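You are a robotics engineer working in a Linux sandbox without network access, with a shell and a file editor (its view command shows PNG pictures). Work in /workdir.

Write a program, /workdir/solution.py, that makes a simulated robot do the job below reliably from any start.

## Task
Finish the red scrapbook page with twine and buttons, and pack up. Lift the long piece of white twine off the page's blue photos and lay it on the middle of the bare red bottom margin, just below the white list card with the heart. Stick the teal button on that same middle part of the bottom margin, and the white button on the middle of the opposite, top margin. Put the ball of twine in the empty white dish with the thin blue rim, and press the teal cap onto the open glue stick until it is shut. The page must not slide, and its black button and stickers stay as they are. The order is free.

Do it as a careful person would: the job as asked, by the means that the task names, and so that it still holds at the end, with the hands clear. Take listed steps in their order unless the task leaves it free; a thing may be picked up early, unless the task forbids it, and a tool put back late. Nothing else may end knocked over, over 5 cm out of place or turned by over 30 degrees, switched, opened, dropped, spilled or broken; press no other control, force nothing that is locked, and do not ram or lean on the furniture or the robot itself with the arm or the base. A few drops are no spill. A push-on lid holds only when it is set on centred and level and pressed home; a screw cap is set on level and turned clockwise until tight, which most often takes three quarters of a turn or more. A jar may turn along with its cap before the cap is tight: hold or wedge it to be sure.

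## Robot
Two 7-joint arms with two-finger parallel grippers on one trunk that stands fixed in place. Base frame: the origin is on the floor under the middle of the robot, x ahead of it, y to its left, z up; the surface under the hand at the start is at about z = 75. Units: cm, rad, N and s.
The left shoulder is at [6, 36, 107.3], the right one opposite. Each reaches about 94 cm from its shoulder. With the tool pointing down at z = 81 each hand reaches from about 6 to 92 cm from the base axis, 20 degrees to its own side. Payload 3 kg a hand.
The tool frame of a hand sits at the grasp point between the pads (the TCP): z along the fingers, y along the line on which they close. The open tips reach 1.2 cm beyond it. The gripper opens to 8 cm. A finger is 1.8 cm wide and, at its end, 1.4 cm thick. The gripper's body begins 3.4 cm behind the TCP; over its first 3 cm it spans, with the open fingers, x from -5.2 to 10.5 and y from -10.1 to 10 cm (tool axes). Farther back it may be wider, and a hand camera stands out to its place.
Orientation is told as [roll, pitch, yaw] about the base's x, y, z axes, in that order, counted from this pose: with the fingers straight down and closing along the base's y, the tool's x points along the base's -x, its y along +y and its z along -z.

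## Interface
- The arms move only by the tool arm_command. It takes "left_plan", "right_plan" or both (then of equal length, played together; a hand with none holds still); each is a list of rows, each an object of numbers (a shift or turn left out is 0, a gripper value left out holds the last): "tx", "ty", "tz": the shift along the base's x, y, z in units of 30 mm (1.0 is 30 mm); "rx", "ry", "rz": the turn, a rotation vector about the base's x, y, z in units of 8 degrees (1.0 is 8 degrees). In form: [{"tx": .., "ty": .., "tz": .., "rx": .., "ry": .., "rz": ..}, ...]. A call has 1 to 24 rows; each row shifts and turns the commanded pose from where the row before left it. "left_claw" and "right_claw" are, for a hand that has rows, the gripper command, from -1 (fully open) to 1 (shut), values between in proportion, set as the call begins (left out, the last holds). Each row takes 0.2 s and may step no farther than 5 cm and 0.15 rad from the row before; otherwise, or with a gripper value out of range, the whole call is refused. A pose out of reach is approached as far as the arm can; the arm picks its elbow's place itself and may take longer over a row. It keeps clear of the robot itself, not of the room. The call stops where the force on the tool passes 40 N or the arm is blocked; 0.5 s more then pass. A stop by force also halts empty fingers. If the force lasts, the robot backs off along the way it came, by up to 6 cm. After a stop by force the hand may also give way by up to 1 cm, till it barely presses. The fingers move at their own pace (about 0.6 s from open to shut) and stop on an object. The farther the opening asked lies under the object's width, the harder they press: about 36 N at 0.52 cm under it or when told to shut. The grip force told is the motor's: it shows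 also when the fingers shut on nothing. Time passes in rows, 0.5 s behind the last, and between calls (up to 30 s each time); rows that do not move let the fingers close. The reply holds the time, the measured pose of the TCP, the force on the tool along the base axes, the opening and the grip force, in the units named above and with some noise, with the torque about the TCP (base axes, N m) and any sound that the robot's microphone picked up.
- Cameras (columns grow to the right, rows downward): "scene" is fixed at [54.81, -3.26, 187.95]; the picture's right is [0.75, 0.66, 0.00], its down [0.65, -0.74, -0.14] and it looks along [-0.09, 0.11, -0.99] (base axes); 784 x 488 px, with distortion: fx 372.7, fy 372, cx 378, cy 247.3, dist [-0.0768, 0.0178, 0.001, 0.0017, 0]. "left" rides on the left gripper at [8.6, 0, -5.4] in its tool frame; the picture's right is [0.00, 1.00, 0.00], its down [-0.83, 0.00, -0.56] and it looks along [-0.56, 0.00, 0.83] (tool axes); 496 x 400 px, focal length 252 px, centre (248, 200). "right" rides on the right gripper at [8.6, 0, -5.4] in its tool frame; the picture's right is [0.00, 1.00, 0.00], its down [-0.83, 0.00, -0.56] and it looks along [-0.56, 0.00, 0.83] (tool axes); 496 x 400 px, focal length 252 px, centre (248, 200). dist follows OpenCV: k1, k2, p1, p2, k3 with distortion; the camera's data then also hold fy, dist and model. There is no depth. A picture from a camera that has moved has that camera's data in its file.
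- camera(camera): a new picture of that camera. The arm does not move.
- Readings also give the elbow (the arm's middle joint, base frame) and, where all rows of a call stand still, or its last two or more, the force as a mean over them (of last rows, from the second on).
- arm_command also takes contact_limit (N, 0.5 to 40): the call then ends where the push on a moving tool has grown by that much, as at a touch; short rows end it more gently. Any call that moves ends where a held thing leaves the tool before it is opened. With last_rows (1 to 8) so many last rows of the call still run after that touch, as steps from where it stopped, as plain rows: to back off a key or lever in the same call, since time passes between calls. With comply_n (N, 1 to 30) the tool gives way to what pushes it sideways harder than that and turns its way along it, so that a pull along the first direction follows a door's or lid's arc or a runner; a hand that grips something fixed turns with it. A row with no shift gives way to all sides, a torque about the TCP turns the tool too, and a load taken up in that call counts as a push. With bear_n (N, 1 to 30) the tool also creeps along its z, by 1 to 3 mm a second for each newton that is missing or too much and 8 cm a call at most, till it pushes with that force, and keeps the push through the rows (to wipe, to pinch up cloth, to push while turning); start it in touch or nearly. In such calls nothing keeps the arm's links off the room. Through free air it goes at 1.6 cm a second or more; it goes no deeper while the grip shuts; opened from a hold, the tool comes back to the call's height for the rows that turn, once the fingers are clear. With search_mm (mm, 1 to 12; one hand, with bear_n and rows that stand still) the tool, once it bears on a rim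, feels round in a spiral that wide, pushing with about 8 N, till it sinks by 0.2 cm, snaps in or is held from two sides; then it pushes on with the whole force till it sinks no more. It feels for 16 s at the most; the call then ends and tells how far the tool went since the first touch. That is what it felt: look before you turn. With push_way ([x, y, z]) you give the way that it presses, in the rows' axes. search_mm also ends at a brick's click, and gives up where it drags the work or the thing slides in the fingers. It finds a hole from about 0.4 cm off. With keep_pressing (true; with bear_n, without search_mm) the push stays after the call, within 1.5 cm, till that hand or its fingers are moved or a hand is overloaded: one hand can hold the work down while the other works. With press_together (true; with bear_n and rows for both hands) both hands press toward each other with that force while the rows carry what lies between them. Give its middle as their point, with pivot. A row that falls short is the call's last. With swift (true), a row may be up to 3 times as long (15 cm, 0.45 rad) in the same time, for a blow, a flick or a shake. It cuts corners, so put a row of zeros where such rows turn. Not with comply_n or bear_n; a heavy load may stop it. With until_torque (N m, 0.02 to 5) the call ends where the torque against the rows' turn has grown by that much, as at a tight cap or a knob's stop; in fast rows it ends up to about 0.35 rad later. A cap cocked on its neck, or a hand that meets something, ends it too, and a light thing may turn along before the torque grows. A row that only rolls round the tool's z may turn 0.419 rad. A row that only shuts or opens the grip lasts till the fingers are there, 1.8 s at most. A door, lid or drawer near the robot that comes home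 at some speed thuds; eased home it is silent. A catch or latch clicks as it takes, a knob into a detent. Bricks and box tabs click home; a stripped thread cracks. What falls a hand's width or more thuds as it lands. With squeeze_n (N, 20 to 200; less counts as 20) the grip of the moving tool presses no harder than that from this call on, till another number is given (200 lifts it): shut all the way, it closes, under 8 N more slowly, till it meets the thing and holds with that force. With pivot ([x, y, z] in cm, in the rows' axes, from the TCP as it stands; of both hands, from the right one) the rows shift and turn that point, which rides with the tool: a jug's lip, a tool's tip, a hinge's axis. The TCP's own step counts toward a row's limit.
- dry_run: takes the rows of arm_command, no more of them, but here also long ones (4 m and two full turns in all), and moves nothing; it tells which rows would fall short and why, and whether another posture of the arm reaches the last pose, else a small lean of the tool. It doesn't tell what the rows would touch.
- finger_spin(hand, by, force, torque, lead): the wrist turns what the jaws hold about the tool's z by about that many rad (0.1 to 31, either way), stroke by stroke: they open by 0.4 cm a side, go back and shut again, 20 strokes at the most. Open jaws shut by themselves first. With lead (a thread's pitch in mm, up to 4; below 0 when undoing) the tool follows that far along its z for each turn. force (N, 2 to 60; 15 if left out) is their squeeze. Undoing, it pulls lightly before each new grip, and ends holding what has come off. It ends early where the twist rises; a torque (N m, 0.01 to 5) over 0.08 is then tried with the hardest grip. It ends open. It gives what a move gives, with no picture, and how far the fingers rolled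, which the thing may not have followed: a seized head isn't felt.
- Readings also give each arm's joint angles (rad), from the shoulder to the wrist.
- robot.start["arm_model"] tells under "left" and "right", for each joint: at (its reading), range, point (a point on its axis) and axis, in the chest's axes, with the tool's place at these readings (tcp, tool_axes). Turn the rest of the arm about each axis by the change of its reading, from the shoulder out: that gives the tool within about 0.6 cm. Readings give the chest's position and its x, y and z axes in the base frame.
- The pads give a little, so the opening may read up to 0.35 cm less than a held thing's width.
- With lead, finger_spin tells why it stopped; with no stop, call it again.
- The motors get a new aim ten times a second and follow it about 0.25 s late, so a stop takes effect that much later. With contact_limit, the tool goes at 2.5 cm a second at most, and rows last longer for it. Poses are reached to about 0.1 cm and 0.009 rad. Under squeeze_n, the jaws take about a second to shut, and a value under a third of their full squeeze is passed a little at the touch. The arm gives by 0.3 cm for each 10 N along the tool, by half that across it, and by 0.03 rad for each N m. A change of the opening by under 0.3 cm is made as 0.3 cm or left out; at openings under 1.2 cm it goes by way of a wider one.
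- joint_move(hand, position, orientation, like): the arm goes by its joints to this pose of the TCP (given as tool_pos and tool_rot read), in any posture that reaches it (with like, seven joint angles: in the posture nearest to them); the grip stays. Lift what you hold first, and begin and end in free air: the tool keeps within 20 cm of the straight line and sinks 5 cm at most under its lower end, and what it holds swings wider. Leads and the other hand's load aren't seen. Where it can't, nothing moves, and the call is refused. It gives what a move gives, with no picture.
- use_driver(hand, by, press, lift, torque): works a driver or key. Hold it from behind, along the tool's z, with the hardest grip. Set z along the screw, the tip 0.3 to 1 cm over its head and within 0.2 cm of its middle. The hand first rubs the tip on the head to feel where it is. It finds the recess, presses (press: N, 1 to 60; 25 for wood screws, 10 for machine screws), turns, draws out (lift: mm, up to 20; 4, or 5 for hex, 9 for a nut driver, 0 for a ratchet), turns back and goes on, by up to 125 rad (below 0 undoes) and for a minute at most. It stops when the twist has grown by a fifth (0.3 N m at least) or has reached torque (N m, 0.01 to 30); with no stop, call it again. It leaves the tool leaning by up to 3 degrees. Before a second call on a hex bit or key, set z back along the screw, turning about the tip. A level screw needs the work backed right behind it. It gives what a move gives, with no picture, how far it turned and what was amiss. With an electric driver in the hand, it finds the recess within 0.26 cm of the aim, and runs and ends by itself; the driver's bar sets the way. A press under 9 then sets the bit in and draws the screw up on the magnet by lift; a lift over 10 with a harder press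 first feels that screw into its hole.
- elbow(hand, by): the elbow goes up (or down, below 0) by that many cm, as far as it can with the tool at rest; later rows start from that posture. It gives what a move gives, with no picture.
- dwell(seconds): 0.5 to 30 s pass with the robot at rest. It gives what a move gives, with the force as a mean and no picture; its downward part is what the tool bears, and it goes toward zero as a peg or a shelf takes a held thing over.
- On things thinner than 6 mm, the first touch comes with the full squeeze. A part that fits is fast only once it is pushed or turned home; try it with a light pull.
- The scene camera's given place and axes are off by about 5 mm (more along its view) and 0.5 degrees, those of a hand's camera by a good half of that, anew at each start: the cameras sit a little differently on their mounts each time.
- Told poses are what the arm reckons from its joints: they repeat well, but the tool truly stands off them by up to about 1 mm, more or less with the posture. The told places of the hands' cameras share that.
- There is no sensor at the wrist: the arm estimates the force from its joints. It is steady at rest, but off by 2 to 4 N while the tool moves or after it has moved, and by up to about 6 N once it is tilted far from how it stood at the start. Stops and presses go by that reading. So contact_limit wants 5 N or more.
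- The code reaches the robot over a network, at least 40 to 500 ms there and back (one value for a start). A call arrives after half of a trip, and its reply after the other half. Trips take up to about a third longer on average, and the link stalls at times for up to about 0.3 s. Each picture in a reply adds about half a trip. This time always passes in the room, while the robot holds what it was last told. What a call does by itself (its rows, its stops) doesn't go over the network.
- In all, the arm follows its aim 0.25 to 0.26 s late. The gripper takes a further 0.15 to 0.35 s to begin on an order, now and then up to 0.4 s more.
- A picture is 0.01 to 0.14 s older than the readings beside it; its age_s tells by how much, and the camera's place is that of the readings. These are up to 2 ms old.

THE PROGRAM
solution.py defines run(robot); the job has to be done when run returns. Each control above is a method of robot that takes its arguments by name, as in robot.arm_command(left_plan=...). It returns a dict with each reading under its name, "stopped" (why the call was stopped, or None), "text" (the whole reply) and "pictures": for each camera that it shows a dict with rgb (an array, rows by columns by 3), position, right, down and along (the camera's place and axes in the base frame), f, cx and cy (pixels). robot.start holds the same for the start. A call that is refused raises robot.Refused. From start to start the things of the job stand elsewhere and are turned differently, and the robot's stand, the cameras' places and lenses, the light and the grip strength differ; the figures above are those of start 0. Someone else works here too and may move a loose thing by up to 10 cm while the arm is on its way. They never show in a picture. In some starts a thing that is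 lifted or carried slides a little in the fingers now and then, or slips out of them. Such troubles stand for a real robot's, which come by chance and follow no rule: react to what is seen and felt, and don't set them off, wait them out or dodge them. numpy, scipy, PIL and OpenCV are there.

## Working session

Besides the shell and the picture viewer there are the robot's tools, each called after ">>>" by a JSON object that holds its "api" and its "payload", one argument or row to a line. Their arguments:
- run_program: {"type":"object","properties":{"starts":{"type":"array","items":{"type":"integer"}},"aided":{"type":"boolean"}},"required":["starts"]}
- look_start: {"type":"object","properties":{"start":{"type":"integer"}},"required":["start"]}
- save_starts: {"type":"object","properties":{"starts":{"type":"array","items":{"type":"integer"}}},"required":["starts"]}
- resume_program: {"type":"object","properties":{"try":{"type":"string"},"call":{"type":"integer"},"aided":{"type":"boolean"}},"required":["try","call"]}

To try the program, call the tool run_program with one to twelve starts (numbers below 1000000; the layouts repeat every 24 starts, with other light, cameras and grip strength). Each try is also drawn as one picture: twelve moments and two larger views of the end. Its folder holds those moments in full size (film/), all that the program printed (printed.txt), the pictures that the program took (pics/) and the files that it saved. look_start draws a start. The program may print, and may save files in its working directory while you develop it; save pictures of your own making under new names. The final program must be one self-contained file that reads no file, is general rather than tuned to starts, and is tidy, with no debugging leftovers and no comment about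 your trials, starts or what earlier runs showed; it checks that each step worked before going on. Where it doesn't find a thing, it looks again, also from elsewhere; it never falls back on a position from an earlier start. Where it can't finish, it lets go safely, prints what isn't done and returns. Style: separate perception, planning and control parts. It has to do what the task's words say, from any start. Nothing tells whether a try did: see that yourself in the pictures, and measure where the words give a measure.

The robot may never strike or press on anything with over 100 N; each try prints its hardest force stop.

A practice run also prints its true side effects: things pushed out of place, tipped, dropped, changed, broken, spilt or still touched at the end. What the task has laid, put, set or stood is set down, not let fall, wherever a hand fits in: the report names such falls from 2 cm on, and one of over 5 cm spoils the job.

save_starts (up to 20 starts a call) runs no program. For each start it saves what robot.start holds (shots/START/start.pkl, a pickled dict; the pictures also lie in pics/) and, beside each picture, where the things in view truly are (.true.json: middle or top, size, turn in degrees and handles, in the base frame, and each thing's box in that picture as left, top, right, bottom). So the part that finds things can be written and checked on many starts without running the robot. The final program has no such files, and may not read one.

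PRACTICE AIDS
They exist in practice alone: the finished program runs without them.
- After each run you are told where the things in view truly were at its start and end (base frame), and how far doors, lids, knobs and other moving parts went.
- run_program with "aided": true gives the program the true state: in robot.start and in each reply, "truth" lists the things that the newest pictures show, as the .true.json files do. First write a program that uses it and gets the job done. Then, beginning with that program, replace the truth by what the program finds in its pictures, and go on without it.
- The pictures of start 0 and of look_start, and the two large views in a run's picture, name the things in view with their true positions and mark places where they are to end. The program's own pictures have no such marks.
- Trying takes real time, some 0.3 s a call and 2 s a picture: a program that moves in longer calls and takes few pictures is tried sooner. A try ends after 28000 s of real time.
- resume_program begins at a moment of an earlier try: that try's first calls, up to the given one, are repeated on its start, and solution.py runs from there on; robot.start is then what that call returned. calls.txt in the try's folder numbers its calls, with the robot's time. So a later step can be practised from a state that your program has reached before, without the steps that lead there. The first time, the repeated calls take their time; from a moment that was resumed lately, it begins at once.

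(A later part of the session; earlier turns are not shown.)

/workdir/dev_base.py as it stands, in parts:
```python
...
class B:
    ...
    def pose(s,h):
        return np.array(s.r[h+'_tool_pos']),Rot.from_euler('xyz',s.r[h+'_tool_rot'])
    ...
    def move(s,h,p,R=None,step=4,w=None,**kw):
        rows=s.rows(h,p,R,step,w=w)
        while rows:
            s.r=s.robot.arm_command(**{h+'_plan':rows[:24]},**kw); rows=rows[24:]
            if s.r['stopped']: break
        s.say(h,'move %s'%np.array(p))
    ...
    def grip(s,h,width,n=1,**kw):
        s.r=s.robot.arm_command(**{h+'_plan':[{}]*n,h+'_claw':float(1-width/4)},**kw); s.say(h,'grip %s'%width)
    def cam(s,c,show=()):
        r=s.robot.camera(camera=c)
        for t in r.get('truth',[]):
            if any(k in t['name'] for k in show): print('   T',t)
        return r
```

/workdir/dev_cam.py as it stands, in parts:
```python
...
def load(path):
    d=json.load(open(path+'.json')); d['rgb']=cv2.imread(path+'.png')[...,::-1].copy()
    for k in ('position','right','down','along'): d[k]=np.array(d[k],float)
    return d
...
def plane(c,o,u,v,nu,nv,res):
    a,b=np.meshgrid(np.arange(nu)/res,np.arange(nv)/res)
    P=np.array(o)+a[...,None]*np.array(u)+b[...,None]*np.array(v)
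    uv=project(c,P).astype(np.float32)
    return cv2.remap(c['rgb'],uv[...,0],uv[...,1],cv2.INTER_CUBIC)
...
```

>>> {"api": "resume_program", "payload": {
  "try": "007_start0",
  "call": 9,
  "aided": true
}}

```text
start 0: the program ran to its end; ended at 73 s after 40 calls; force stops 0; side effects: none; picture: runs/011_start0/film.png
truly, at the start (base frame, cm): long piece of twine middle [67.8, -3.1, 75.5]; page bottom margin top [56.8, 5.4, 75.0], turned -95.0 degrees; self-adhesive button middle [47.9, -3.6, 75.3], turned -9.0 degrees; page top margin top [82.5, -0.4, 75.0], turned -95.0 degrees; self-adhesive button middle [40.6, 12.3, 75.3], turned 81.0 degrees; ball of twine middle [43.7, 24.4, 78.3], turned 23.0 degrees; bead dish middle [40.9, 46.6, 76.2], turned -70.0 degrees; glue stick middle [37.7, -15.9, 79.1], turned -59.0 degrees; self-adhesive button middle [67.0, -28.5, 75.3], turned -90.0 degrees; self-adhesive button middle [67.5, -33.5, 75.3], turned -65.0 degrees; card middle [76.0, -33.0, 75.0], turned -86.0 degrees; glue stick cap middle [42.0, -24.0, 76.7], turned -90.0 degrees; ticket booth sticker middle [68.3, -8.1, 75.6], turned -90.0 degrees; brown tape roll middle [68.7, 28.6, 75.3], turned -90.0 degrees; paper film frame middle [63.2, 35.6, 75.3], its own corners [[61.7, 36.1, 75.2], [62.1, 34.4, 75.2], [64.6, 35.1, 75.3], [64.2, 36.9, 75.3]], 100% lying open; film strip paper middle [59.3, 33.9, 75.0], its own corners [[56.6, 34.8, 75.0], [57.7, 31.6, 75.0], [62.0, 33.1, 75.0], [61.0, 36.3, 75.0]], 100% lying open
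truly, at the end (base frame, cm): long piece of twine middle [68.1, -4.3, 75.5]; page bottom margin top [56.7, 3.7, 75.0], turned -93.0 degrees; self-adhesive button middle [47.9, -3.6, 75.3], turned -9.0 degrees; page top margin top [82.6, -1.0, 75.0], turned -93.0 degrees; self-adhesive button middle [56.8, 3.1, 75.3], turned 175.0 degrees; ball of twine middle [43.7, 24.4, 78.3], turned 23.0 degrees; bead dish middle [40.9, 46.6, 76.2], turned -70.0 degrees; glue stick middle [37.7, -15.9, 79.1], turned -59.0 degrees; self-adhesive button middle [61.9, 6.0, 75.4], turned -67.0 degrees; short piece of twine middle [63.9, 8.2, 75.3]; heart sticker middle [65.2, 3.6, 75.2], turned -87.0 degrees; scrapbook page middle [69.6, 1.8, 75.2], turned -93.0 degrees; ticket booth sticker middle [68.8, -9.4, 75.6], turned -87.0 degrees; star sticker middle [79.9, 9.2, 75.3], turned -87.0 degrees; brown tape roll middle [68.7, 28.6, 75.3], turned -90.0 degrees; self-adhesive button middle [67.0, -28.5, 75.3], turned -90.0 degrees
bottom margin [56.8, 5.4, 75.0] -95.0
   T self-adhesive button [56.9, 4.8, 75.3] 172.0
left move [56.9  8.  79. ] -> [56.94, 7.92, 79.01] [0.0, 0.0, 0.001] F [0.3, 0.5, -0.7] w 0.0 28.2 stop None t 36.1 []
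left move [56.9  8.  76.5] -> [56.89, 8.07, 76.48] [0.002, 0.0, 0.001] F [0.7, 0.8, 1.7] w 0.0 27.8 stop None t 38.5 []
left move [56.9  6.7 76.5] -> [56.91, 6.62, 76.48] [0.002, 0.0, 0.001] F [0.1, -2.1, 0.6] w 0.0 27.7 stop None t 42.0 []
left move [56.9  7.3 82. ] -> [56.91, 7.32, 81.91] [0.002, 0.0, 0.001] F [0.1, 0.1, 0.6] w 0.0 28.1 stop None t 43.0 []
   T page bottom margin [56.7, 4.8, 75.0] -94.0
   T self-adhesive button [56.8, 4.2, 75.3] 173.0
left move [56.8  4.2 77.1] -> [56.82, 4.2, 77.15] [0.002, 0.0, 0.001] F [1.0, 0.1, 0.7] w 0.0 28.0 stop None t 45.0 []
left bear 6 -> [56.83, 4.2, 76.83] [0.002, 0.0, 0.001] F [-0.5, 0.4, 5.3] w 0.0 27.8 stop None t 47.2 []
   T page bottom margin [56.7, 4.8, 75.0] -94.0
   T self-adhesive button [56.8, 4.2, 75.3] 173.0
left move [56.8  7.4 79. ] -> [56.79, 7.4, 78.91] [-0.002, -0.004, 0.002] F [0.5, -2.2, 0.2] w 0.0 28.3 stop None t 51.2 []
left move [56.8  7.4 76.5] -> [56.81, 7.4, 76.52] [0.0, -0.003, -0.007] F [1.8, -1.4, 0.0] w 0.0 28.3 stop None t 53.6 []
left move [56.8  6.1 76.5] -> [56.81, 6.14, 76.57] [0.007, 0.002, 0.002] F [0.7, -0.3, 0.9] w 0.0 27.5 stop None t 57.0 []
left move [56.8  6.7 82. ] -> [56.79, 6.7, 81.95] [-0.005, 0.003, 0.002] F [0.1, -0.5, 0.6] w 0.0 28.3 stop None t 58.0 []
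   T page bottom margin [56.7, 4.3, 75.0] -94.0
   T self-adhesive button [56.8, 3.7, 75.3] 174.0
left move [56.8  3.7 77.1] -> [56.8, 3.69, 77.17] [0.002, -0.002, 0.002] F [0.2, -1.4, -0.9] w 0.0 28.4 stop None t 60.1 []
left bear 10 -> [56.84, 3.61, 76.84] [0.0, -0.003, 0.002] F [-2.4, 1.6, 10.4] w 0.0 28.1 stop None t 62.3 []
   T page bottom margin [56.7, 4.3, 75.0] -94.0
   T self-adhesive button [56.8, 3.7, 75.3] 174.0
left move [56.8  6.9 79. ] -> [56.79, 6.79, 79.04] [0.0, 0.0, -0.007] F [0.5, -1.1, 1.0] w 0.0 27.8 stop None t 66.0 []
left move [56.8  6.9 76.5] -> [56.8, 6.95, 76.5] [-0.003, -0.005, 0.003] F [-0.6, -1.3, -0.6] w 0.0 27.5 stop None t 68.4 []
left move [56.8  5.6 76.5] -> [56.79, 5.54, 76.47] [0.002, 0.0, 0.004] F [-0.1, -1.8, 1.0] w 0.0 28.3 stop None t 71.9 []
left move [56.8  6.2 82. ] -> [56.73, 6.23, 82.0] [-0.005, 0.003, -0.007] F [-1.9, -1.2, -0.6] w 0.0 27.7 stop None t 72.9 []
   T page bottom margin [56.7, 3.7, 75.0] -93.0
   T self-adhesive button [56.8, 3.1, 75.3] 175.0
```

```bash
cd /workdir && cut -c1-160 runs/011_start0/printed.txt
```

```text
left move [56.8   5.4  76.38] -> [56.74, 5.38, 76.46] [-0.002, -0.002, 0.002] F [1.1, 1.4, 0.2] w 2.16 35.6 stop None t 16.0 []
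left grip 3.5 -> [56.74, 5.38, 76.47] [-0.002, -0.002, 0.002] F [1.1, 1.0, 0.3] w 3.46 0.0 stop None t 17.0 []
left move [56.8  5.4 82. ] -> [56.81, 5.41, 81.96] [0.004, 0.002, -0.007] F [-0.7, -0.5, -0.3] w 3.46 0.0 stop None t 18.9 []
left grip 0 -> [56.8, 5.42, 81.94] [0.004, 0.002, -0.007] F [-0.8, -0.1, 0.0] w 0.0 27.9 stop None t 20.1 []
   T page bottom margin [56.8, 5.4, 75.0] -95.0
   T self-adhesive button [56.8, 5.4, 75.3] 171.0
left move [56.8  8.6 79. ] -> [56.77, 8.59, 79.02] [-0.004, -0.004, 0.0] F [-0.3, -2.1, 0.7] w 0.0 27.6 stop None t 21.4 []
left move [56.8  8.6 76.5] -> [56.82, 8.58, 76.49] [0.004, 0.002, 0.002] F [-0.3, 0.0, 0.3] w 0.0 28.4 stop None t 23.8 []
left move [56.8  7.3 76.5] -> [56.84, 7.32, 76.5] [0.004, 0.002, 0.002] F [1.0, -1.2, -0.5] w 0.0 28.0 stop None t 27.0 []
left move [56.8  7.9 82. ] -> [56.75, 7.91, 82.05] [-0.009, 0.003, 0.002] F [-0.5, -1.5, 0.5] w 0.0 28.1 stop None t 28.2 []
   T page bottom margin [56.8, 5.4, 75.0] -95.0
   T self-adhesive button [56.9, 4.8, 75.3] 172.0
left move [56.9  4.8 77.1] -> [56.88, 4.87, 77.02] [-0.004, -0.004, 0.002] F [0.9, -1.2, 1.1] w 0.0 27.9 stop None t 30.2 []
left bear 3 -> [56.86, 4.88, 76.85] [-0.004, -0.004, 0.002] F [-0.1, -0.9, 3.9] w 0.0 27.7 stop None t 32.5 []
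   T page bottom margin [56.8, 5.4, 75.0] -95.0
   T self-adhesive button [56.9, 4.8, 75.3] 172.0
left move [56.9  8.  79. ] -> [56.94, 7.92, 79.01] [0.0, 0.0, 0.001] F [0.3, 0.5, -0.7] w 0.0 28.2 stop None t 36.1 []
left move [56.9  8.  76.5] -> [56.89, 8.07, 76.48] [0.002, 0.0, 0.001] F [0.7, 0.8, 1.7] w 0.0 27.8 stop None t 38.5 []
left move [56.9  6.7 76.5] -> [56.91, 6.62, 76.48] [0.002, 0.0, 0.001] F [0.1, -2.1, 0.6] w 0.0 27.7 stop None t 42.0 []
left move [56.9  7.3 82. ] -> [56.91, 7.32, 81.91] [0.002, 0.0, 0.001] F [0.1, 0.1, 0.6] w 0.0 28.1 stop None t 43.0 []
   T page bottom margin [56.7, 4.8, 75.0] -94.0
   T self-adhesive button [56.8, 4.2, 75.3] 173.0
left move [56.8  4.2 77.1] -> [56.82, 4.2, 77.15] [0.002, 0.0, 0.001] F [1.0, 0.1, 0.7] w 0.0 28.0 stop None t 45.0 []
left bear 6 -> [56.83, 4.2, 76.83] [0.002, 0.0, 0.001] F [-0.5, 0.4, 5.3] w 0.0 27.8 stop None t 47.2 []
   T page bottom margin [56.7, 4.8, 75.0] -94.0
   T self-adhesive button [56.8, 4.2, 75.3] 173.0
left move [56.8  7.4 79. ] -> [56.79, 7.4, 78.91] [-0.002, -0.004, 0.002] F [0.5, -2.2, 0.2] w 0.0 28.3 stop None t 51.2 []
left move [56.8  7.4 76.5] -> [56.81, 7.4, 76.52] [0.0, -0.003, -0.007] F [1.8, -1.4, 0.0] w 0.0 28.3 stop None t 53.6 []
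left move [56.8  6.1 76.5] -> [56.81, 6.14, 76.57] [0.007, 0.002, 0.002] F [0.7, -0.3, 0.9] w 0.0 27.5 stop None t 57.0 []
left move [56.8  6.7 82. ] -> [56.79, 6.7, 81.95] [-0.005, 0.003, 0.002] F [0.1, -0.5, 0.6] w 0.0 28.3 stop None t 58.0 []
   T page bottom margin [56.7, 4.3, 75.0] -94.0
   T self-adhesive button [56.8, 3.7, 75.3] 174.0
left move [56.8  3.7 77.1] -> [56.8, 3.69, 77.17] [0.002, -0.002, 0.002] F [0.2, -1.4, -0.9] w 0.0 28.4 stop None t 60.1 []
left bear 10 -> [56.84, 3.61, 76.84] [0.0, -0.003, 0.002] F [-2.4, 1.6, 10.4] w 0.0 28.1 stop None t 62.3 []
   T page bottom margin [56.7, 4.3, 75.0] -94.0
   T self-adhesive button [56.8, 3.7, 75.3] 174.0
left move [56.8  6.9 79. ] -> [56.79, 6.79, 79.04] [0.0, 0.0, -0.007] F [0.5, -1.1, 1.0] w 0.0 27.8 stop None t 66.0 []
left move [56.8  6.9 76.5] -> [56.8, 6.95, 76.5] [-0.003, -0.005, 0.003] F [-0.6, -1.3, -0.6] w 0.0 27.5 stop None t 68.4 []
left move [56.8  5.6 76.5] -> [56.79, 5.54, 76.47] [0.002, 0.0, 0.004] F [-0.1, -1.8, 1.0] w 0.0 28.3 stop None t 71.9 []
left move [56.8  6.2 82. ] -> [56.73, 6.23, 82.0] [-0.005, 0.003, -0.007] F [-1.9, -1.2, -0.6] w 0.0 27.7 stop None t 72.9 []
   T page bottom margin [56.7, 3.7, 75.0] -93.0
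   T self-adhesive button [56.8, 3.1, 75.3] 175.0
```

```bash
cd /workdir && cat dev_base.py > solution.py; cat >> solution.py <<'E'
def run(robot):
    b=B(robot)
    key=round(robot.start['left_tool_pos'][0],1)
    V={63.6:(0,+1,8.5,0),52.9:(0,-1,8.5,0),61.7:(1.57,+1,8.5,0),55.7:(1.57,-1,8.5,0),
       62.1:(0,+1,10.5,3),63.2:(0,-1,10.5,3),57.3:(1.57,+1,10.5,3),57.7:(1.57,-1,10.5,3)}[key]
    yaw,sg,span,drag=V
    print('variant',V)
    h='right'
    b.move('left',(45,45,105),(0,0,0))
    b.move(h,(67.7,-3.1,82),(0,0,-0.1))
    b.grip(h,1.3)
    b.move(h,(67.7,-3.1,77.0),(0,0,-0.1))
    b.move(h,(67.7,-3.1,76.2),(0,0,-0.1),step=0.06,contact_limit=5)
    b.grip(h,0)
    p,R=b.pose(h)
    b.move(h,p+[0,0,13],R,step=1)
    c=np.array([56.8,5.4,0]); l=np.array([0.087,0.996,0])*sg
    R=(0,0,yaw-0.087)
    end=c+l*4.2
    st=end-l*(span+drag)
    b.move(h,st+[0,0,89],R,step=1.5); b.cam(h,['long'])
    b.move(h,st+[0,0,87],R,step=1)
    b.move(h,end-l*drag+[0,0,76.9],R,step=0.7)
    if drag: b.move(h,end+[0,0,76.7],R,step=0.5)
    b.move(h,end+[0,0,76.55],R,step=0.5)
    b.grip(h,1.0)
    b.move(h,end+[0,0,82],R,step=0.5)
    b.move(h,(62,5.4,82),(0,0.6,0))
    b.cam(h,['long'])
E
cat > dev_margin.py <<'E'
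import sys,glob,os,re
from dev_cam import *
ims=[]
for d in sys.argv[1:]:
    f=sorted(glob.glob(d+'/pics/*right.png'))[-1][:-4]
    c=load(f); res=26
    l=np.array([0.087,0.996,0]);u=np.array([0.996,-0.087,0]);o=np.array([56.8,5.4,75.1])
    im=plane(c,o+l*9+u*4.5,-l,-u,18*res,9*res,res)
    cv2.rectangle(im,(int(3.5*res),int(2.3*res)),(int(14.5*res),int(6.7*res)),(0,255,0),1)
    t=open(d+'/printed.txt').read().split('\n')[0]
    cv2.putText(im,os.path.basename(d)+t[7:],(3,225),0,0.5,(0,0,255),1)
    ims.append(im)
while len(ims)%3: ims.append(ims[0]*0)
cv2.imwrite('view/a.png',np.vstack([np.hstack(ims[i:i+3]) for i in range(0,len(ims),3)])[...,::-1])
E
```

```text
(no output)
```

>>> {"api": "run_program", "payload": {
  "starts": [0,2,3,4,5,6,7,9],
  "aided": true
}}

```text
start 0: the program ran to its end; ended at 29 s after 16 calls; force stops 0; side effects: none; picture: runs/012_start0/film.png
truly, at the start (base frame, cm): long piece of twine middle [67.8, -3.1, 75.5]; page bottom margin top [56.8, 5.4, 75.0], turned -95.0 degrees; self-adhesive button middle [47.9, -3.6, 75.3], turned -9.0 degrees; page top margin top [82.5, -0.4, 75.0], turned -95.0 degrees; self-adhesive button middle [40.6, 12.3, 75.3], turned 81.0 degrees; ball of twine middle [43.7, 24.4, 78.3], turned 23.0 degrees; bead dish middle [40.9, 46.6, 76.2], turned -70.0 degrees; glue stick middle [37.7, -15.9, 79.1], turned -59.0 degrees; self-adhesive button middle [67.0, -28.5, 75.3], turned -90.0 degrees; self-adhesive button middle [67.5, -33.5, 75.3], turned -65.0 degrees; card middle [76.0, -33.0, 75.0], turned -86.0 degrees; glue stick cap middle [42.0, -24.0, 76.7], turned -90.0 degrees; ticket booth sticker middle [68.3, -8.1, 75.6], turned -90.0 degrees; brown tape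 roll middle [68.7, 28.6, 75.3], turned -90.0 degrees; paper film frame middle [63.2, 35.6, 75.3], its own corners [[61.7, 36.1, 75.2], [62.1, 34.4, 75.2], [64.6, 35.1, 75.3], [64.2, 36.9, 75.3]], 100% lying open; film strip paper middle [59.3, 33.9, 75.0], its own corners [[56.6, 34.8, 75.0], [57.7, 31.6, 75.0], [62.0, 33.1, 75.0], [61.0, 36.3, 75.0]], 100% lying open
truly, at the end (base frame, cm): long piece of twine middle [58.2, 8.5, 75.3]; page bottom margin top [56.8, 5.4, 75.0], turned -95.0 degrees; self-adhesive button middle [47.9, -3.6, 75.3], turned -9.0 degrees; page top margin top [82.5, -0.4, 75.0], turned -95.0 degrees; self-adhesive button middle [40.6, 12.3, 75.3], turned 81.0 degrees; ball of twine middle [43.7, 24.4, 78.3], turned 23.0 degrees; bead dish middle [40.9, 46.6, 76.2], turned -70.0 degrees; self-adhesive button middle [62.1, 7.5, 75.4], turned -70.0 degrees; heart sticker middle [65.3, 4.9, 75.2], turned -90.0 degrees; short piece of twine middle [64.1, 8.7, 75.3]; scrapbook page middle [69.6, 3.0, 75.2], turned -95.0 degrees; ticket booth sticker middle [68.3, -8.2, 75.6], turned -90.0 degrees; star sticker middle [80.3, 9.9, 75.3], turned -90.0 degrees; brown tape roll middle [68.7, 28.6, 75.3], turned -90.0 degrees; film strip paper middle [59.3, 33.9, 75.0], its own corners [[56.6, 34.8, 75.0], [57.7, 31.6, 75.0], [62.0, 33.1, 75.0], [61.0, 36.3, 75.0]], 100% lying open; checked paper scrap middle [91.2, 8.0, 75.0], its own corners [[90.1, 12.5, 75.0], [88.8, 4.1, 75.0], [92.3, 3.5, 75.0], [93.6, 11.9, 75.0]], 100% lying open
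variant (0, 1, 8.5, 0)
left move [ 45  45 105] -> [44.97, 44.96, 104.94] [-0.002, -0.004, -0.002] F [0.1, 0.0, -0.5] w 8.0 0.0 stop None t 2.0 []
right move [67.7 -3.1 82. ] -> [67.74, -3.04, 81.99] [-0.002, 0.002, -0.1] F [0.1, 0.0, -0.1] w 8.0 0.1 stop None t 4.2 []
right grip 1.3 -> [67.73, -3.08, 82.02] [0.002, 0.0, -0.099] F [0.3, -0.8, 0.5] w 1.32 0.1 stop None t 5.7 []
right move [67.7 -3.1 77. ] -> [67.79, -3.14, 77.04] [0.002, -0.002, -0.099] F [0.2, 0.1, 0.1] w 1.32 0.0 stop None t 6.7 []
right move [67.7 -3.1 76.2] -> [67.66, -3.09, 76.6] [-0.005, 0.005, -0.099] F [0.3, -0.5, 1.1] w 1.32 0.1 stop stopped in row 11 (right hand): the force on the tool changed by as much as was asked; the commanded pose now lies on the row's line, as far along as the tool got t 9.6 []
right grip 0 -> [67.66, -3.08, 76.62] [-0.005, 0.005, -0.099] F [0.3, 0.4, 1.6] w 0.0 28.2 stop None t 10.8 []
right move [67.66 -3.08 89.62] -> [67.62, -3.1, 89.6] [-0.005, 0.005, -0.099] F [0.5, -0.3, -0.1] w 0.0 28.3 stop None t 14.0 []
right move [56.426  1.117 89.   ] -> [56.44, 1.12, 89.05] [0.002, -0.003, -0.092] F [0.7, -1.0, -0.4] w 0.0 28.6 stop None t 16.3 []
   T {'name': 'long piece of twine', 'centre': [56.5, 1.9, 84.1], 'corners': [[60.7, 2.1, 81.3], [54.1, 2.3, 81.4], [53.6, 1.2, 85.6], [60.5, 1.9, 82.1]], 'top_z': 87.9}
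right move [56.426  1.117 87.   ] -> [56.46, 1.12, 86.98] [0.002, -0.002, -0.084] F [-0.2, 0.2, 0.7] w 0.0 28.1 stop None t 17.7 []
right move [57.165  9.583 76.9  ] -> [57.21, 9.72, 76.91] [-0.002, 0.002, -0.084] F [-0.8, -1.5, 0.3] w 0.0 28.3 stop None t 22.1 []
right move [57.165  9.583 76.55 ] -> [57.23, 9.56, 76.57] [-0.002, 0.002, -0.084] F [-0.6, -0.6, 1.1] w 0.0 27.5 stop None t 22.9 []
right grip 1.0 -> [57.23, 9.57, 76.58] [-0.002, 0.002, -0.093] F [-0.4, -0.5, 0.6] w 1.0 0.0 stop None t 24.0 []
right move [57.165  9.583 82.   ] -> [57.06, 9.51, 82.01] [-0.002, 0.002, -0.084] F [0.6, 0.4, -0.4] w 1.0 0.1 stop None t 26.8 []
right move [62.   5.4 82. ] -> [62.07, 5.44, 81.99] [0.002, 0.597, 0.002] F [0.7, -0.7, 0.7] w 1.0 0.0 stop None t 28.9 []
   T {'name': 'long piece of twine', 'centre': [58.2, 8.5, 75.3], 'corners': [[65.1, 5.4, 75.4], [54.4, 11.6, 75.1], [54.1, 10.9, 75.1], [65.1, 5.4, 75.4]], 'top_z': 75.8}

start 2: the program ran to its end; ended at 29 s after 16 calls; force stops 0; side effects: none; picture: runs/012_start2/film.png
truly, at the start (base frame, cm): long piece of twine middle [67.8, -3.0, 75.5]; page bottom margin top [56.8, 5.5, 75.0], turned -95.0 degrees; self-adhesive button middle [44.4, -1.7, 75.3], turned 169.0 degrees; page top margin top [82.5, -0.4, 75.0], turned -95.0 degrees; self-adhesive button middle [30.7, 19.9, 75.3], turned -40.0 degrees; ball of twine middle [27.7, 33.1, 78.3], turned 144.0 degrees; bead dish middle [42.3, 24.2, 76.2], turned -158.0 degrees; glue stick middle [30.8, -16.6, 79.1], turned -4.0 degrees; ticket booth sticker middle [68.3, -8.1, 75.6], turned -90.0 degrees; self-adhesive button middle [67.0, -28.5, 75.3], turned -90.0 degrees; self-adhesive button middle [67.5, -33.5, 75.3], turned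 -65.0 degrees; scrapbook page middle [69.6, 3.0, 75.2], turned -95.0 degrees; film strip paper middle [59.3, 34.0, 75.0], its own corners [[56.6, 34.8, 75.0], [57.7, 31.6, 75.0], [62.0, 33.1, 75.0], [61.0, 36.4, 75.0]], 100% lying open; card middle [76.0, -33.0, 75.0], turned -86.0 degrees; paper camera middle [59.3, 36.2, 75.2], its own corners [[57.5, 38.4, 75.2], [56.4, 35.8, 75.2], [61.1, 34.0, 75.2], [62.2, 36.5, 75.3]], 100% lying open; paper pennant middle [59.6, 36.7, 75.2], its own corners [[58.3, 36.7, 75.2], [58.3, 36.5, 75.2], [61.3, 35.5, 75.3], [60.4, 38.1, 75.2]], 100% lying open
truly, at the end (base frame, cm): long piece of twine middle [56.3, 4.2, 75.1]; page bottom margin top [56.8, 5.4, 75.0], turned -95.0 degrees; self-adhesive button middle [44.4, -1.7, 75.3], turned 169.0 degrees; page top margin top [82.5, -0.4, 75.0], turned -95.0 degrees; self-adhesive button middle [30.7, 19.9, 75.3], turned -40.0 degrees; ball of twine middle [27.7, 33.1, 78.3], turned 144.0 degrees; bead dish middle [42.3, 24.2, 76.2], turned -158.0 degrees; glue stick middle [30.8, -16.6, 79.1], turned -4.0 degrees; self-adhesive button middle [62.1, 7.5, 75.4], turned -70.0 degrees; heart sticker middle [65.3, 4.9, 75.2], turned -90.0 degrees; short piece of twine middle [64.1, 8.6, 75.3]; scrapbook page middle [69.7, 2.9, 75.2], turned -95.0 degrees; ticket booth sticker middle [68.3, -8.2, 75.6], turned -90.0 degrees; star sticker middle [80.3, 9.9, 75.3], turned -90.0 degrees; brown tape roll middle [68.7, 28.6, 75.3], turned -90.0 degrees; film strip paper middle [59.3, 34.0, 75.0], its own corners [[56.6, 34.8, 75.0], [57.7, 31.6, 75.0], [62.0, 33.1, 75.0], [61.0, 36.4, 75.0]], 100% lying open
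variant (0, -1, 8.5, 0)
left move [ 45  45 105] -> [44.92, 45.01, 104.98] [-0.001, -0.002, -0.004] F [1.9, 0.7, 1.1] w 8.0 0.0 stop None t 1.8 []
right move [67.7 -3.1 82. ] -> [67.73, -3.06, 82.06] [0.002, -0.002, -0.097] F [1.0, 1.4, -1.7] w 8.0 0.0 stop None t 4.1 []
right grip 1.3 -> [67.72, -3.08, 82.05] [0.002, -0.002, -0.097] F [1.0, 1.5, -1.6] w 1.29 0.0 stop None t 5.5 []
right move [67.7 -3.1 77. ] -> [67.64, -3.11, 77.01] [0.0, 0.004, -0.106] F [1.3, 0.6, -1.0] w 1.29 0.1 stop None t 6.5 []
right move [67.7 -3.1 76.2] -> [67.69, -3.04, 76.68] [0.0, 0.003, -0.098] F [1.6, 0.0, -2.0] w 1.29 0.0 stop stopped in row 11 (right hand): the force on the tool changed by as much as was asked; the commanded pose now lies on the row's line, as far along as the tool got t 9.3 []
right grip 0 -> [67.7, -3.03, 76.69] [0.0, 0.003, -0.098] F [1.5, 0.2, -2.0] w 0.0 28.3 stop None t 10.5 []
right move [67.7  -3.03 89.69] -> [67.68, -3.11, 89.67] [0.0, 0.002, -0.098] F [1.3, 0.9, -3.1] w 0.0 27.3 stop None t 13.7 []
right move [57.174  9.683 89.   ] -> [57.16, 9.71, 88.98] [-0.002, 0.002, -0.091] F [2.0, -0.2, -1.5] w 0.0 27.7 stop None t 16.6 []
   T {'name': 'long piece of twine', 'centre': [57.1, 10.4, 83.9], 'corners': [[61.3, 10.8, 81.1], [61.3, 10.8, 81.1], [55.0, 10.9, 80.1], [54.5, 9.5, 85.4]], 'top_z': 87.8}
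right move [57.174  9.683 87.   ] -> [57.19, 9.69, 87.0] [0.0, -0.006, -0.082] F [1.5, 0.3, -1.4] w 0.0 27.8 stop None t 17.8 []
right move [56.435  1.217 76.9  ] -> [56.42, 1.19, 76.91] [0.0, -0.005, -0.09] F [1.2, 1.5, -1.5] w 0.0 27.8 stop None t 22.2 []
right move [56.435  1.217 76.55 ] -> [56.39, 1.21, 76.5] [-0.002, 0.007, -0.091] F [1.5, 0.7, -1.9] w 0.0 27.7 stop None t 22.9 []
right grip 1.0 -> [56.39, 1.22, 76.51] [-0.002, 0.007, -0.091] F [1.5, 0.7, -1.9] w 0.99 0.0 stop None t 24.1 []
right move [56.435  1.217 82.   ] -> [56.38, 1.23, 82.03] [0.005, 0.002, -0.082] F [1.8, 1.2, -2.2] w 0.99 0.0 stop None t 26.9 []
right move [62.   5.4 82. ] -> [62.05, 5.35, 82.13] [-0.005, 0.595, -0.003] F [1.6, 0.5, -2.2] w 0.99 0.1 stop None t 28.7 []
   T {'name': 'long piece of twine', 'centre': [56.3, 4.2, 75.1], 'corners': [[61.0, 7.6, 75.2], [53.9, 6.6, 75.1], [52.0, 2.3, 75.1], [58.7, 2.2, 75.1]], 'top_z': 75.3}

start 3: the program ran to its end; ended at 32 s after 16 calls; force stops 0; side effects: none; picture: runs/012_start3/film.png
truly, at the start (base frame, cm): long piece of twine middle [67.8, -3.1, 75.5]; page bottom margin top [56.8, 5.4, 75.0], turned -95.0 degrees; self-adhesive button middle [45.2, 5.5, 75.3], turned 134.0 degrees; page top margin top [82.5, -0.4, 75.0], turned -95.0 degrees; self-adhesive button middle [40.0, 8.0, 75.3], turned -90.0 degrees; ball of twine middle [41.1, 29.1, 78.3], turned -41.0 degrees; bead dish middle [26.7, 16.8, 76.2], turned 85.0 degrees; glue stick middle [45.2, -14.7, 79.1], turned -53.0 degrees; glue stick cap middle [42.0, -24.0, 76.7], turned -90.0 degrees; brown tape roll middle [68.7, 28.6, 75.3], turned -90.0 degrees; self-adhesive button middle [67.0, -28.5, 75.3], turned -90.0 degrees; film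 strip paper middle [59.3, 33.9, 75.0], its own corners [[56.6, 34.8, 75.0], [57.7, 31.6, 75.0], [62.0, 33.1, 75.0], [61.0, 36.3, 75.0]], 100% lying open; paper film frame middle [63.2, 35.6, 75.3], its own corners [[61.7, 36.1, 75.2], [62.1, 34.4, 75.2], [64.6, 35.1, 75.3], [64.2, 36.9, 75.3]], 100% lying open; paper camera middle [59.3, 36.2, 75.2], its own corners [[57.5, 38.4, 75.2], [56.4, 35.8, 75.2], [61.1, 33.9, 75.2], [62.2, 36.5, 75.3]], 100% lying open; paper pennant middle [59.6, 36.7, 75.2], its own corners [[58.3, 36.7, 75.2], [58.3, 36.5, 75.2], [61.4, 35.5, 75.3], [60.4, 38.1, 75.2]], 100% lying open; paper clock face middle [59.5, 36.6, 75.1], its own corners [[58.1, 37.9, 75.1], [58.1, 35.1, 75.1], [61.0, 35.2, 75.2], [61.0, 38.1, 75.2]], 100% lying open
truly, at the end (base frame, cm): long piece of twine middle [57.6, 7.5, 75.1]; page bottom margin top [56.8, 5.4, 75.0], turned -95.0 degrees; self-adhesive button middle [45.2, 5.5, 75.3], turned 134.0 degrees; page top margin top [82.5, -0.4, 75.0], turned -95.0 degrees; self-adhesive button middle [40.0, 8.0, 75.3], turned -90.0 degrees; ball of twine middle [41.1, 29.1, 78.3], turned -41.0 degrees; bead dish middle [26.7, 16.8, 76.2], turned 85.0 degrees; glue stick middle [45.2, -14.7, 79.1], turned -53.0 degrees; self-adhesive button middle [62.1, 7.5, 75.4], turned -70.0 degrees; heart sticker middle [65.3, 5.0, 75.2], turned -90.0 degrees; short piece of twine middle [64.1, 8.7, 75.3]; scrapbook page middle [69.6, 3.0, 75.2], turned -95.0 degrees; ticket booth sticker middle [68.3, -8.1, 75.6], turned -90.0 degrees; star sticker middle [80.3, 10.0, 75.3], turned -90.0 degrees; brown tape roll middle [68.7, 28.6, 75.3], turned -90.0 degrees; film strip paper middle [59.3, 33.9, 75.0], its own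 corners [[56.6, 34.8, 75.0], [57.7, 31.6, 75.0], [62.0, 33.1, 75.0], [61.0, 36.3, 75.0]], 100% lying open
variant (1.57, 1, 8.5, 0)
left move [ 45  45 105] -> [45.05, 45.05, 104.91] [-0.004, -0.002, -0.002] F [-1.1, 0.8, 0.4] w 7.99 0.0 stop None t 2.0 []
right move [67.7 -3.1 82. ] -> [67.7, -3.09, 82.05] [0.0, 0.002, -0.096] F [-2.1, 0.6, -0.7] w 7.99 0.0 stop None t 4.5 []
right grip 1.3 -> [67.7, -3.1, 81.99] [0.002, 0.0, -0.103] F [-1.1, 1.8, -1.5] w 1.29 0.0 stop None t 6.0 []
right move [67.7 -3.1 77. ] -> [67.69, -3.06, 77.08] [0.0, 0.002, -0.094] F [-1.2, 1.8, 1.1] w 1.29 0.1 stop None t 7.2 []
right move [67.7 -3.1 76.2] -> [67.71, -3.0, 76.77] [-0.002, 0.0, -0.101] F [-2.0, 0.6, 0.1] w 1.29 0.1 stop stopped in row 9 (right hand): the force on the tool changed by as much as was asked; the commanded pose now lies on the row's line, as far along as the tool got t 9.8 []
right grip 0 -> [67.69, -3.11, 76.79] [-0.002, 0.0, -0.101] F [-0.9, 1.6, -0.6] w 0.0 21.3 stop None t 10.9 []
right move [67.69 -3.11 89.79] -> [67.69, -3.09, 89.75] [-0.002, 0.0, -0.101] F [-1.1, 2.0, -0.9] w 0.0 21.5 stop None t 14.2 []
right move [56.426  1.117 89.   ] -> [56.44, 1.13, 88.95] [0.005, 0.0, 1.485] F [0.5, 0.5, 0.0] w 0.0 21.2 stop None t 17.3 []
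   T {'name': 'long piece of twine', 'centre': [57.4, 1.6, 83.6], 'corners': [[58.5, 4.7, 81.0], [58.5, 4.7, 81.0], [55.3, -0.9, 77.2], [55.3, -0.9, 77.2]], 'top_z': 87.7}
right move [56.426  1.117 87.   ] -> [56.42, 1.07, 87.14] [-0.003, 0.0, 1.48] F [0.4, -0.8, 0.1] w 0.0 20.4 stop None t 18.7 []
right move [57.165  9.583 76.9  ] -> [57.14, 9.69, 76.85] [-0.002, 0.002, 1.48] F [-0.5, 0.7, 0.3] w 0.0 20.6 stop None t 23.4 []
right move [57.165  9.583 76.55 ] -> [57.21, 9.56, 76.57] [0.005, -0.002, 1.49] F [-0.1, 2.1, 1.1] w 0.0 20.7 stop None t 24.4 []
right grip 1.0 -> [57.2, 9.57, 76.56] [0.005, -0.002, 1.49] F [-0.1, 1.8, 0.4] w 0.99 0.1 stop None t 25.7 []
right move [57.165  9.583 82.   ] -> [57.17, 9.57, 82.01] [-0.002, -0.002, 1.482] F [-0.6, 1.1, -0.4] w 0.99 0.1 stop None t 28.6 []
right move [62.   5.4 82. ] -> [62.02, 5.44, 82.04] [-0.004, 0.598, -0.007] F [0.1, 2.2, -0.1] w 0.99 0.1 stop None t 31.7 []
   T {'name': 'long piece of twine', 'centre': [57.6, 7.5, 75.1], 'corners': [[59.2, 11.4, 75.1], [57.4, 12.0, 75.1], [53.8, 2.7, 75.1], [57.6, 3.1, 75.1]], 'top_z': 75.3}

start 4: the program ran to its end; ended at 35 s after 16 calls; force stops 0; side effects: none; picture: runs/012_start4/film.png
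truly, at the start (base frame, cm): long piece of twine middle [67.8, -3.0, 75.5]; page bottom margin top [56.8, 5.5, 75.0], turned -95.0 degrees; self-adhesive button middle [47.5, -4.8, 75.3], turned -95.0 degrees; page top margin top [82.5, -0.4, 75.0], turned -95.0 degrees; self-adhesive button middle [36.3, 11.3, 75.3], turned 114.0 degrees; ball of twine middle [35.3, 23.5, 78.3], turned -88.0 degrees; bead dish middle [43.6, 51.4, 76.2], turned 109.0 degrees; glue stick middle [33.6, -18.9, 79.1], turned -55.0 degrees; film strip paper middle [59.3, 34.0, 75.0], its own corners [[56.6, 34.8, 75.0], [57.7, 31.6, 75.0], [62.0, 33.1, 75.0], [61.0, 36.4, 75.0]], 100% lying open; paper camera middle [59.3, 36.2, 75.2], its own corners [[57.5, 38.4, 75.2], [56.4, 35.8, 75.2], [61.1, 34.0, 75.2], [62.2, 36.5, 75.3]], 100% lying open; paper clock face middle [59.5, 36.6, 75.1], its own corners [[58.1, 38.0, 75.1], [58.1, 35.1, 75.1], [61.0, 35.2, 75.2], [61.0, 38.1, 75.2]], 100% lying open; paper pennant middle [59.6, 36.7, 75.2], its own corners [[58.3, 36.7, 75.2], [58.3, 36.5, 75.2], [61.3, 35.5, 75.3], [60.4, 38.1, 75.2]], 100% lying open; paper film frame middle [63.2, 35.6, 75.3], its own corners [[61.7, 36.2, 75.2], [62.1, 34.4, 75.2], [64.6, 35.1, 75.3], [64.2, 36.9, 75.3]], 100% lying open; brown tape roll middle [68.7, 28.6, 75.3], turned -90.0 degrees; black paper offcut middle [56.6, 38.6, 75.0], its own corners [[52.5, 39.3, 75.0], [55.8, 35.1, 75.0], [60.4, 37.5, 75.0], [57.6, 42.7, 75.0]], 100% lying open; round paper tag middle [62.7, 37.9, 75.3], its own corners [[60.7, 39.8, 75.2], [60.7, 35.8, 75.3], [64.7, 36.0, 75.4], [64.7, 40.1, 75.3]], 100% lying open
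truly, at the end (base frame, cm): long piece of twine middle [55.9, 2.5, 75.1]; page bottom margin top [56.8, 5.5, 75.0], turned -95.0 degrees; self-adhesive button middle [47.5, -4.8, 75.3], turned -95.0 degrees; page top margin top [82.5, -0.3, 75.0], turned -95.0 degrees; self-adhesive button middle [36.3, 11.3, 75.3], turned 114.0 degrees; ball of twine middle [35.3, 23.5, 78.3], turned -88.0 degrees; bead dish middle [43.6, 51.4, 76.2], turned 109.0 degrees; self-adhesive button middle [62.1, 7.6, 75.4], turned -70.0 degrees; heart sticker middle [65.3, 5.0, 75.2], turned -90.0 degrees; short piece of twine middle [64.1, 8.7, 75.3]; scrapbook page middle [69.7, 3.0, 75.2], turned -95.0 degrees; ticket booth sticker middle [68.3, -8.1, 75.6], turned -90.0 degrees; star sticker middle [80.3, 10.0, 75.3], turned -90.0 degrees; brown tape roll middle [68.7, 28.6, 75.3], turned -90.0 degrees; film strip paper middle [59.3, 34.0, 75.0], its own corners [[56.6, 34.8, 75.0], [57.7, 31.6, 75.0], [62.0, 33.1, 75.0], [61.0, 36.4, 75.0]], 100% lying open; thin tape roll middle [76.7, 30.7, 75.3], turned -90.0 degrees
variant (1.57, -1, 8.5, 0)
left move [ 45  45 105] -> [44.95, 44.99, 105.02] [-0.003, -0.002, 0.0] F [1.7, -0.2, 0.0] w 8.0 0.1 stop None t 1.9 []
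right move [67.7 -3.1 82. ] -> [67.73, -3.06, 82.03] [-0.007, 0.002, -0.096] F [-0.7, -0.7, 0.4] w 8.0 0.1 stop None t 4.6 []
right grip 1.3 -> [67.74, -3.06, 82.0] [-0.005, 0.0, -0.101] F [-0.6, 0.6, -1.0] w 1.34 0.1 stop None t 6.3 []
right move [67.7 -3.1 77. ] -> [67.7, -3.08, 77.1] [0.003, -0.004, -0.101] F [-0.7, 0.1, 0.7] w 1.34 0.1 stop None t 7.6 []
right move [67.7 -3.1 76.2] -> [67.7, -3.06, 76.63] [0.005, 0.006, -0.101] F [-0.8, -0.2, 0.6] w 1.34 0.1 stop stopped in row 11 (right hand): the force on the tool changed by as much as was asked; the commanded pose now lies on the row's line, as far along as the tool got t 10.7 []
right grip 0 -> [67.71, -3.06, 76.64] [0.007, 0.005, -0.101] F [-0.4, -0.6, 0.6] w 0.0 22.2 stop None t 12.2 []
right move [67.71 -3.06 89.64] -> [67.72, -3.07, 89.61] [0.007, 0.005, -0.101] F [-1.1, 0.9, -1.2] w 0.0 22.7 stop None t 15.7 []
right move [57.174  9.683 89.   ] -> [57.13, 9.68, 89.04] [-0.005, 0.002, 1.478] F [0.3, -0.3, -0.4] w 0.0 22.8 stop None t 19.0 []
   T {'name': 'long piece of twine', 'centre': [56.5, 10.0, 83.7], 'corners': [[56.1, 13.9, 81.2], [56.1, 13.9, 81.2], [54.9, 6.8, 77.2], [54.9, 6.8, 77.2]], 'top_z': 87.9}
right move [57.174  9.683 87.   ] -> [57.17, 9.7, 87.02] [0.006, -0.002, 1.485] F [-0.4, -0.2, 0.0] w 0.0 22.6 stop None t 21.0 []
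right move [56.435  1.217 76.9  ] -> [56.42, 1.05, 76.9] [-0.003, 0.002, 1.485] F [0.0, 1.0, 0.6] w 0.0 23.0 stop None t 25.8 []
right move [56.435  1.217 76.55 ] -> [56.44, 1.3, 76.59] [-0.003, 0.002, 1.485] F [-0.7, -0.5, -1.2] w 0.0 23.2 stop None t 26.9 []
right grip 1.0 -> [56.43, 1.29, 76.6] [-0.003, 0.002, 1.485] F [-0.6, -0.5, -1.1] w 1.0 0.1 stop None t 28.3 []
right move [56.435  1.217 82.   ] -> [56.43, 1.13, 81.98] [-0.003, 0.002, 1.485] F [-0.7, 0.9, -0.8] w 1.0 0.0 stop None t 31.4 []
right move [62.   5.4 82. ] -> [61.91, 5.54, 82.0] [0.003, 0.588, -0.008] F [-2.0, -1.0, 1.4] w 1.0 0.0 stop None t 34.7 []
   T {'name': 'long piece of twine', 'centre': [55.9, 2.5, 75.1], 'corners': [[57.5, -2.1, 75.2], [54.8, 9.7, 75.1], [54.8, 9.7, 75.1], [57.0, -2.3, 75.2]], 'top_z': 75.2}

start 5: the program ran to its end; ended at 33 s after 17 calls; force stops 0; side effects: none; picture: runs/012_start5/film.png
truly, at the start (base frame, cm): long piece of twine middle [67.8, -3.1, 75.5]; page bottom margin top [56.8, 5.4, 75.0], turned -95.0 degrees; self-adhesive button middle [47.5, -20.2, 75.3], turned 172.0 degrees; page top margin top [82.5, -0.4, 75.0], turned -95.0 degrees; self-adhesive button middle [33.9, 16.7, 75.3], turned -69.0 degrees; ball of twine middle [26.8, 5.1, 78.3], turned -146.0 degrees; bead dish middle [38.7, 46.1, 76.2], turned -39.0 degrees; glue stick middle [33.7, -16.8, 79.1], turned 33.0 degrees; brown tape roll middle [68.7, 28.6, 75.3], turned -90.0 degrees; film strip paper middle [59.3, 33.9, 75.0], its own corners [[56.6, 34.8, 75.0], [57.7, 31.6, 75.0], [62.0, 33.1, 75.0], [61.0, 36.3, 75.0]], 100% lying open; paper film frame middle [63.2, 35.6, 75.3], its own corners [[61.7, 36.1, 75.2], [62.1, 34.4, 75.2], [64.6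, 35.1, 75.3], [64.2, 36.9, 75.3]], 100% lying open; paper camera middle [59.3, 36.2, 75.2], its own corners [[57.5, 38.4, 75.2], [56.4, 35.8, 75.2], [61.1, 33.9, 75.2], [62.2, 36.5, 75.3]], 100% lying open; paper pennant middle [59.6, 36.7, 75.2], its own corners [[58.3, 36.7, 75.2], [58.3, 36.5, 75.2], [61.4, 35.5, 75.3], [60.4, 38.1, 75.2]], 100% lying open; paper clock face middle [59.5, 36.6, 75.1], its own corners [[58.1, 37.9, 75.1], [58.1, 35.1, 75.1], [61.0, 35.2, 75.2], [61.0, 38.1, 75.2]], 100% lying open; round paper tag middle [62.7, 37.9, 75.3], its own corners [[60.8, 39.8, 75.2], [60.7, 35.8, 75.3], [64.7, 36.0, 75.4], [64.7, 40.1, 75.3]], 100% lying open; spare zip pull middle [68.9, 38.5, 75.5], turned -116.0 degrees
truly, at the end (base frame, cm): long piece of twine middle [56.6, 7.4, 75.2]; page bottom margin top [56.8, 5.4, 75.0], turned -95.0 degrees; page top margin top [82.5, -0.4, 75.0], turned -95.0 degrees; self-adhesive button middle [33.9, 16.7, 75.3], turned -69.0 degrees; ball of twine middle [26.8, 5.1, 78.3], turned -146.0 degrees; bead dish middle [38.7, 46.1, 76.2], turned -39.0 degrees; self-adhesive button middle [62.2, 7.5, 75.4], turned -69.0 degrees; heart sticker middle [65.3, 5.0, 75.2], turned -90.0 degrees; short piece of twine middle [64.1, 8.7, 75.3]; scrapbook page middle [69.6, 3.0, 75.2], turned -95.0 degrees; ticket booth sticker middle [68.3, -8.1, 75.6], turned -90.0 degrees; star sticker middle [80.3, 10.0, 75.3], turned -90.0 degrees; brown tape roll middle [68.7, 28.6, 75.3], turned -90.0 degrees; film strip paper middle [59.3, 33.9, 75.0], its own corners [[56.6, 34.8, 75.0], [57.7, 31.6, 75.0], [62.0, 33.1, 75.0], [61.0, 36.3, 75.0]], 100% lying open; checked paper scrap middle [91.2, 8.0, 75.0], its own corners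 [[90.1, 12.5, 75.0], [88.8, 4.1, 75.0], [92.3, 3.5, 75.0], [93.6, 11.9, 75.0]], 100% lying open; thin tape roll middle [76.7, 30.6, 75.3], turned -90.0 degrees
variant (0, 1, 10.5, 3)
left move [ 45  45 105] -> [44.94, 44.99, 105.05] [0.0, 0.0, 0.0] F [2.5, 1.4, -0.9] w 8.01 0.1 stop None t 2.7 []
right move [67.7 -3.1 82. ] -> [67.67, -3.23, 82.08] [0.003, 0.003, -0.099] F [-1.7, -0.6, -1.1] w 8.01 0.1 stop None t 6.0 []
right grip 1.3 -> [67.65, -3.21, 81.98] [0.003, 0.003, -0.099] F [-1.6, -0.8, -0.2] w 1.34 0.1 stop None t 8.2 []
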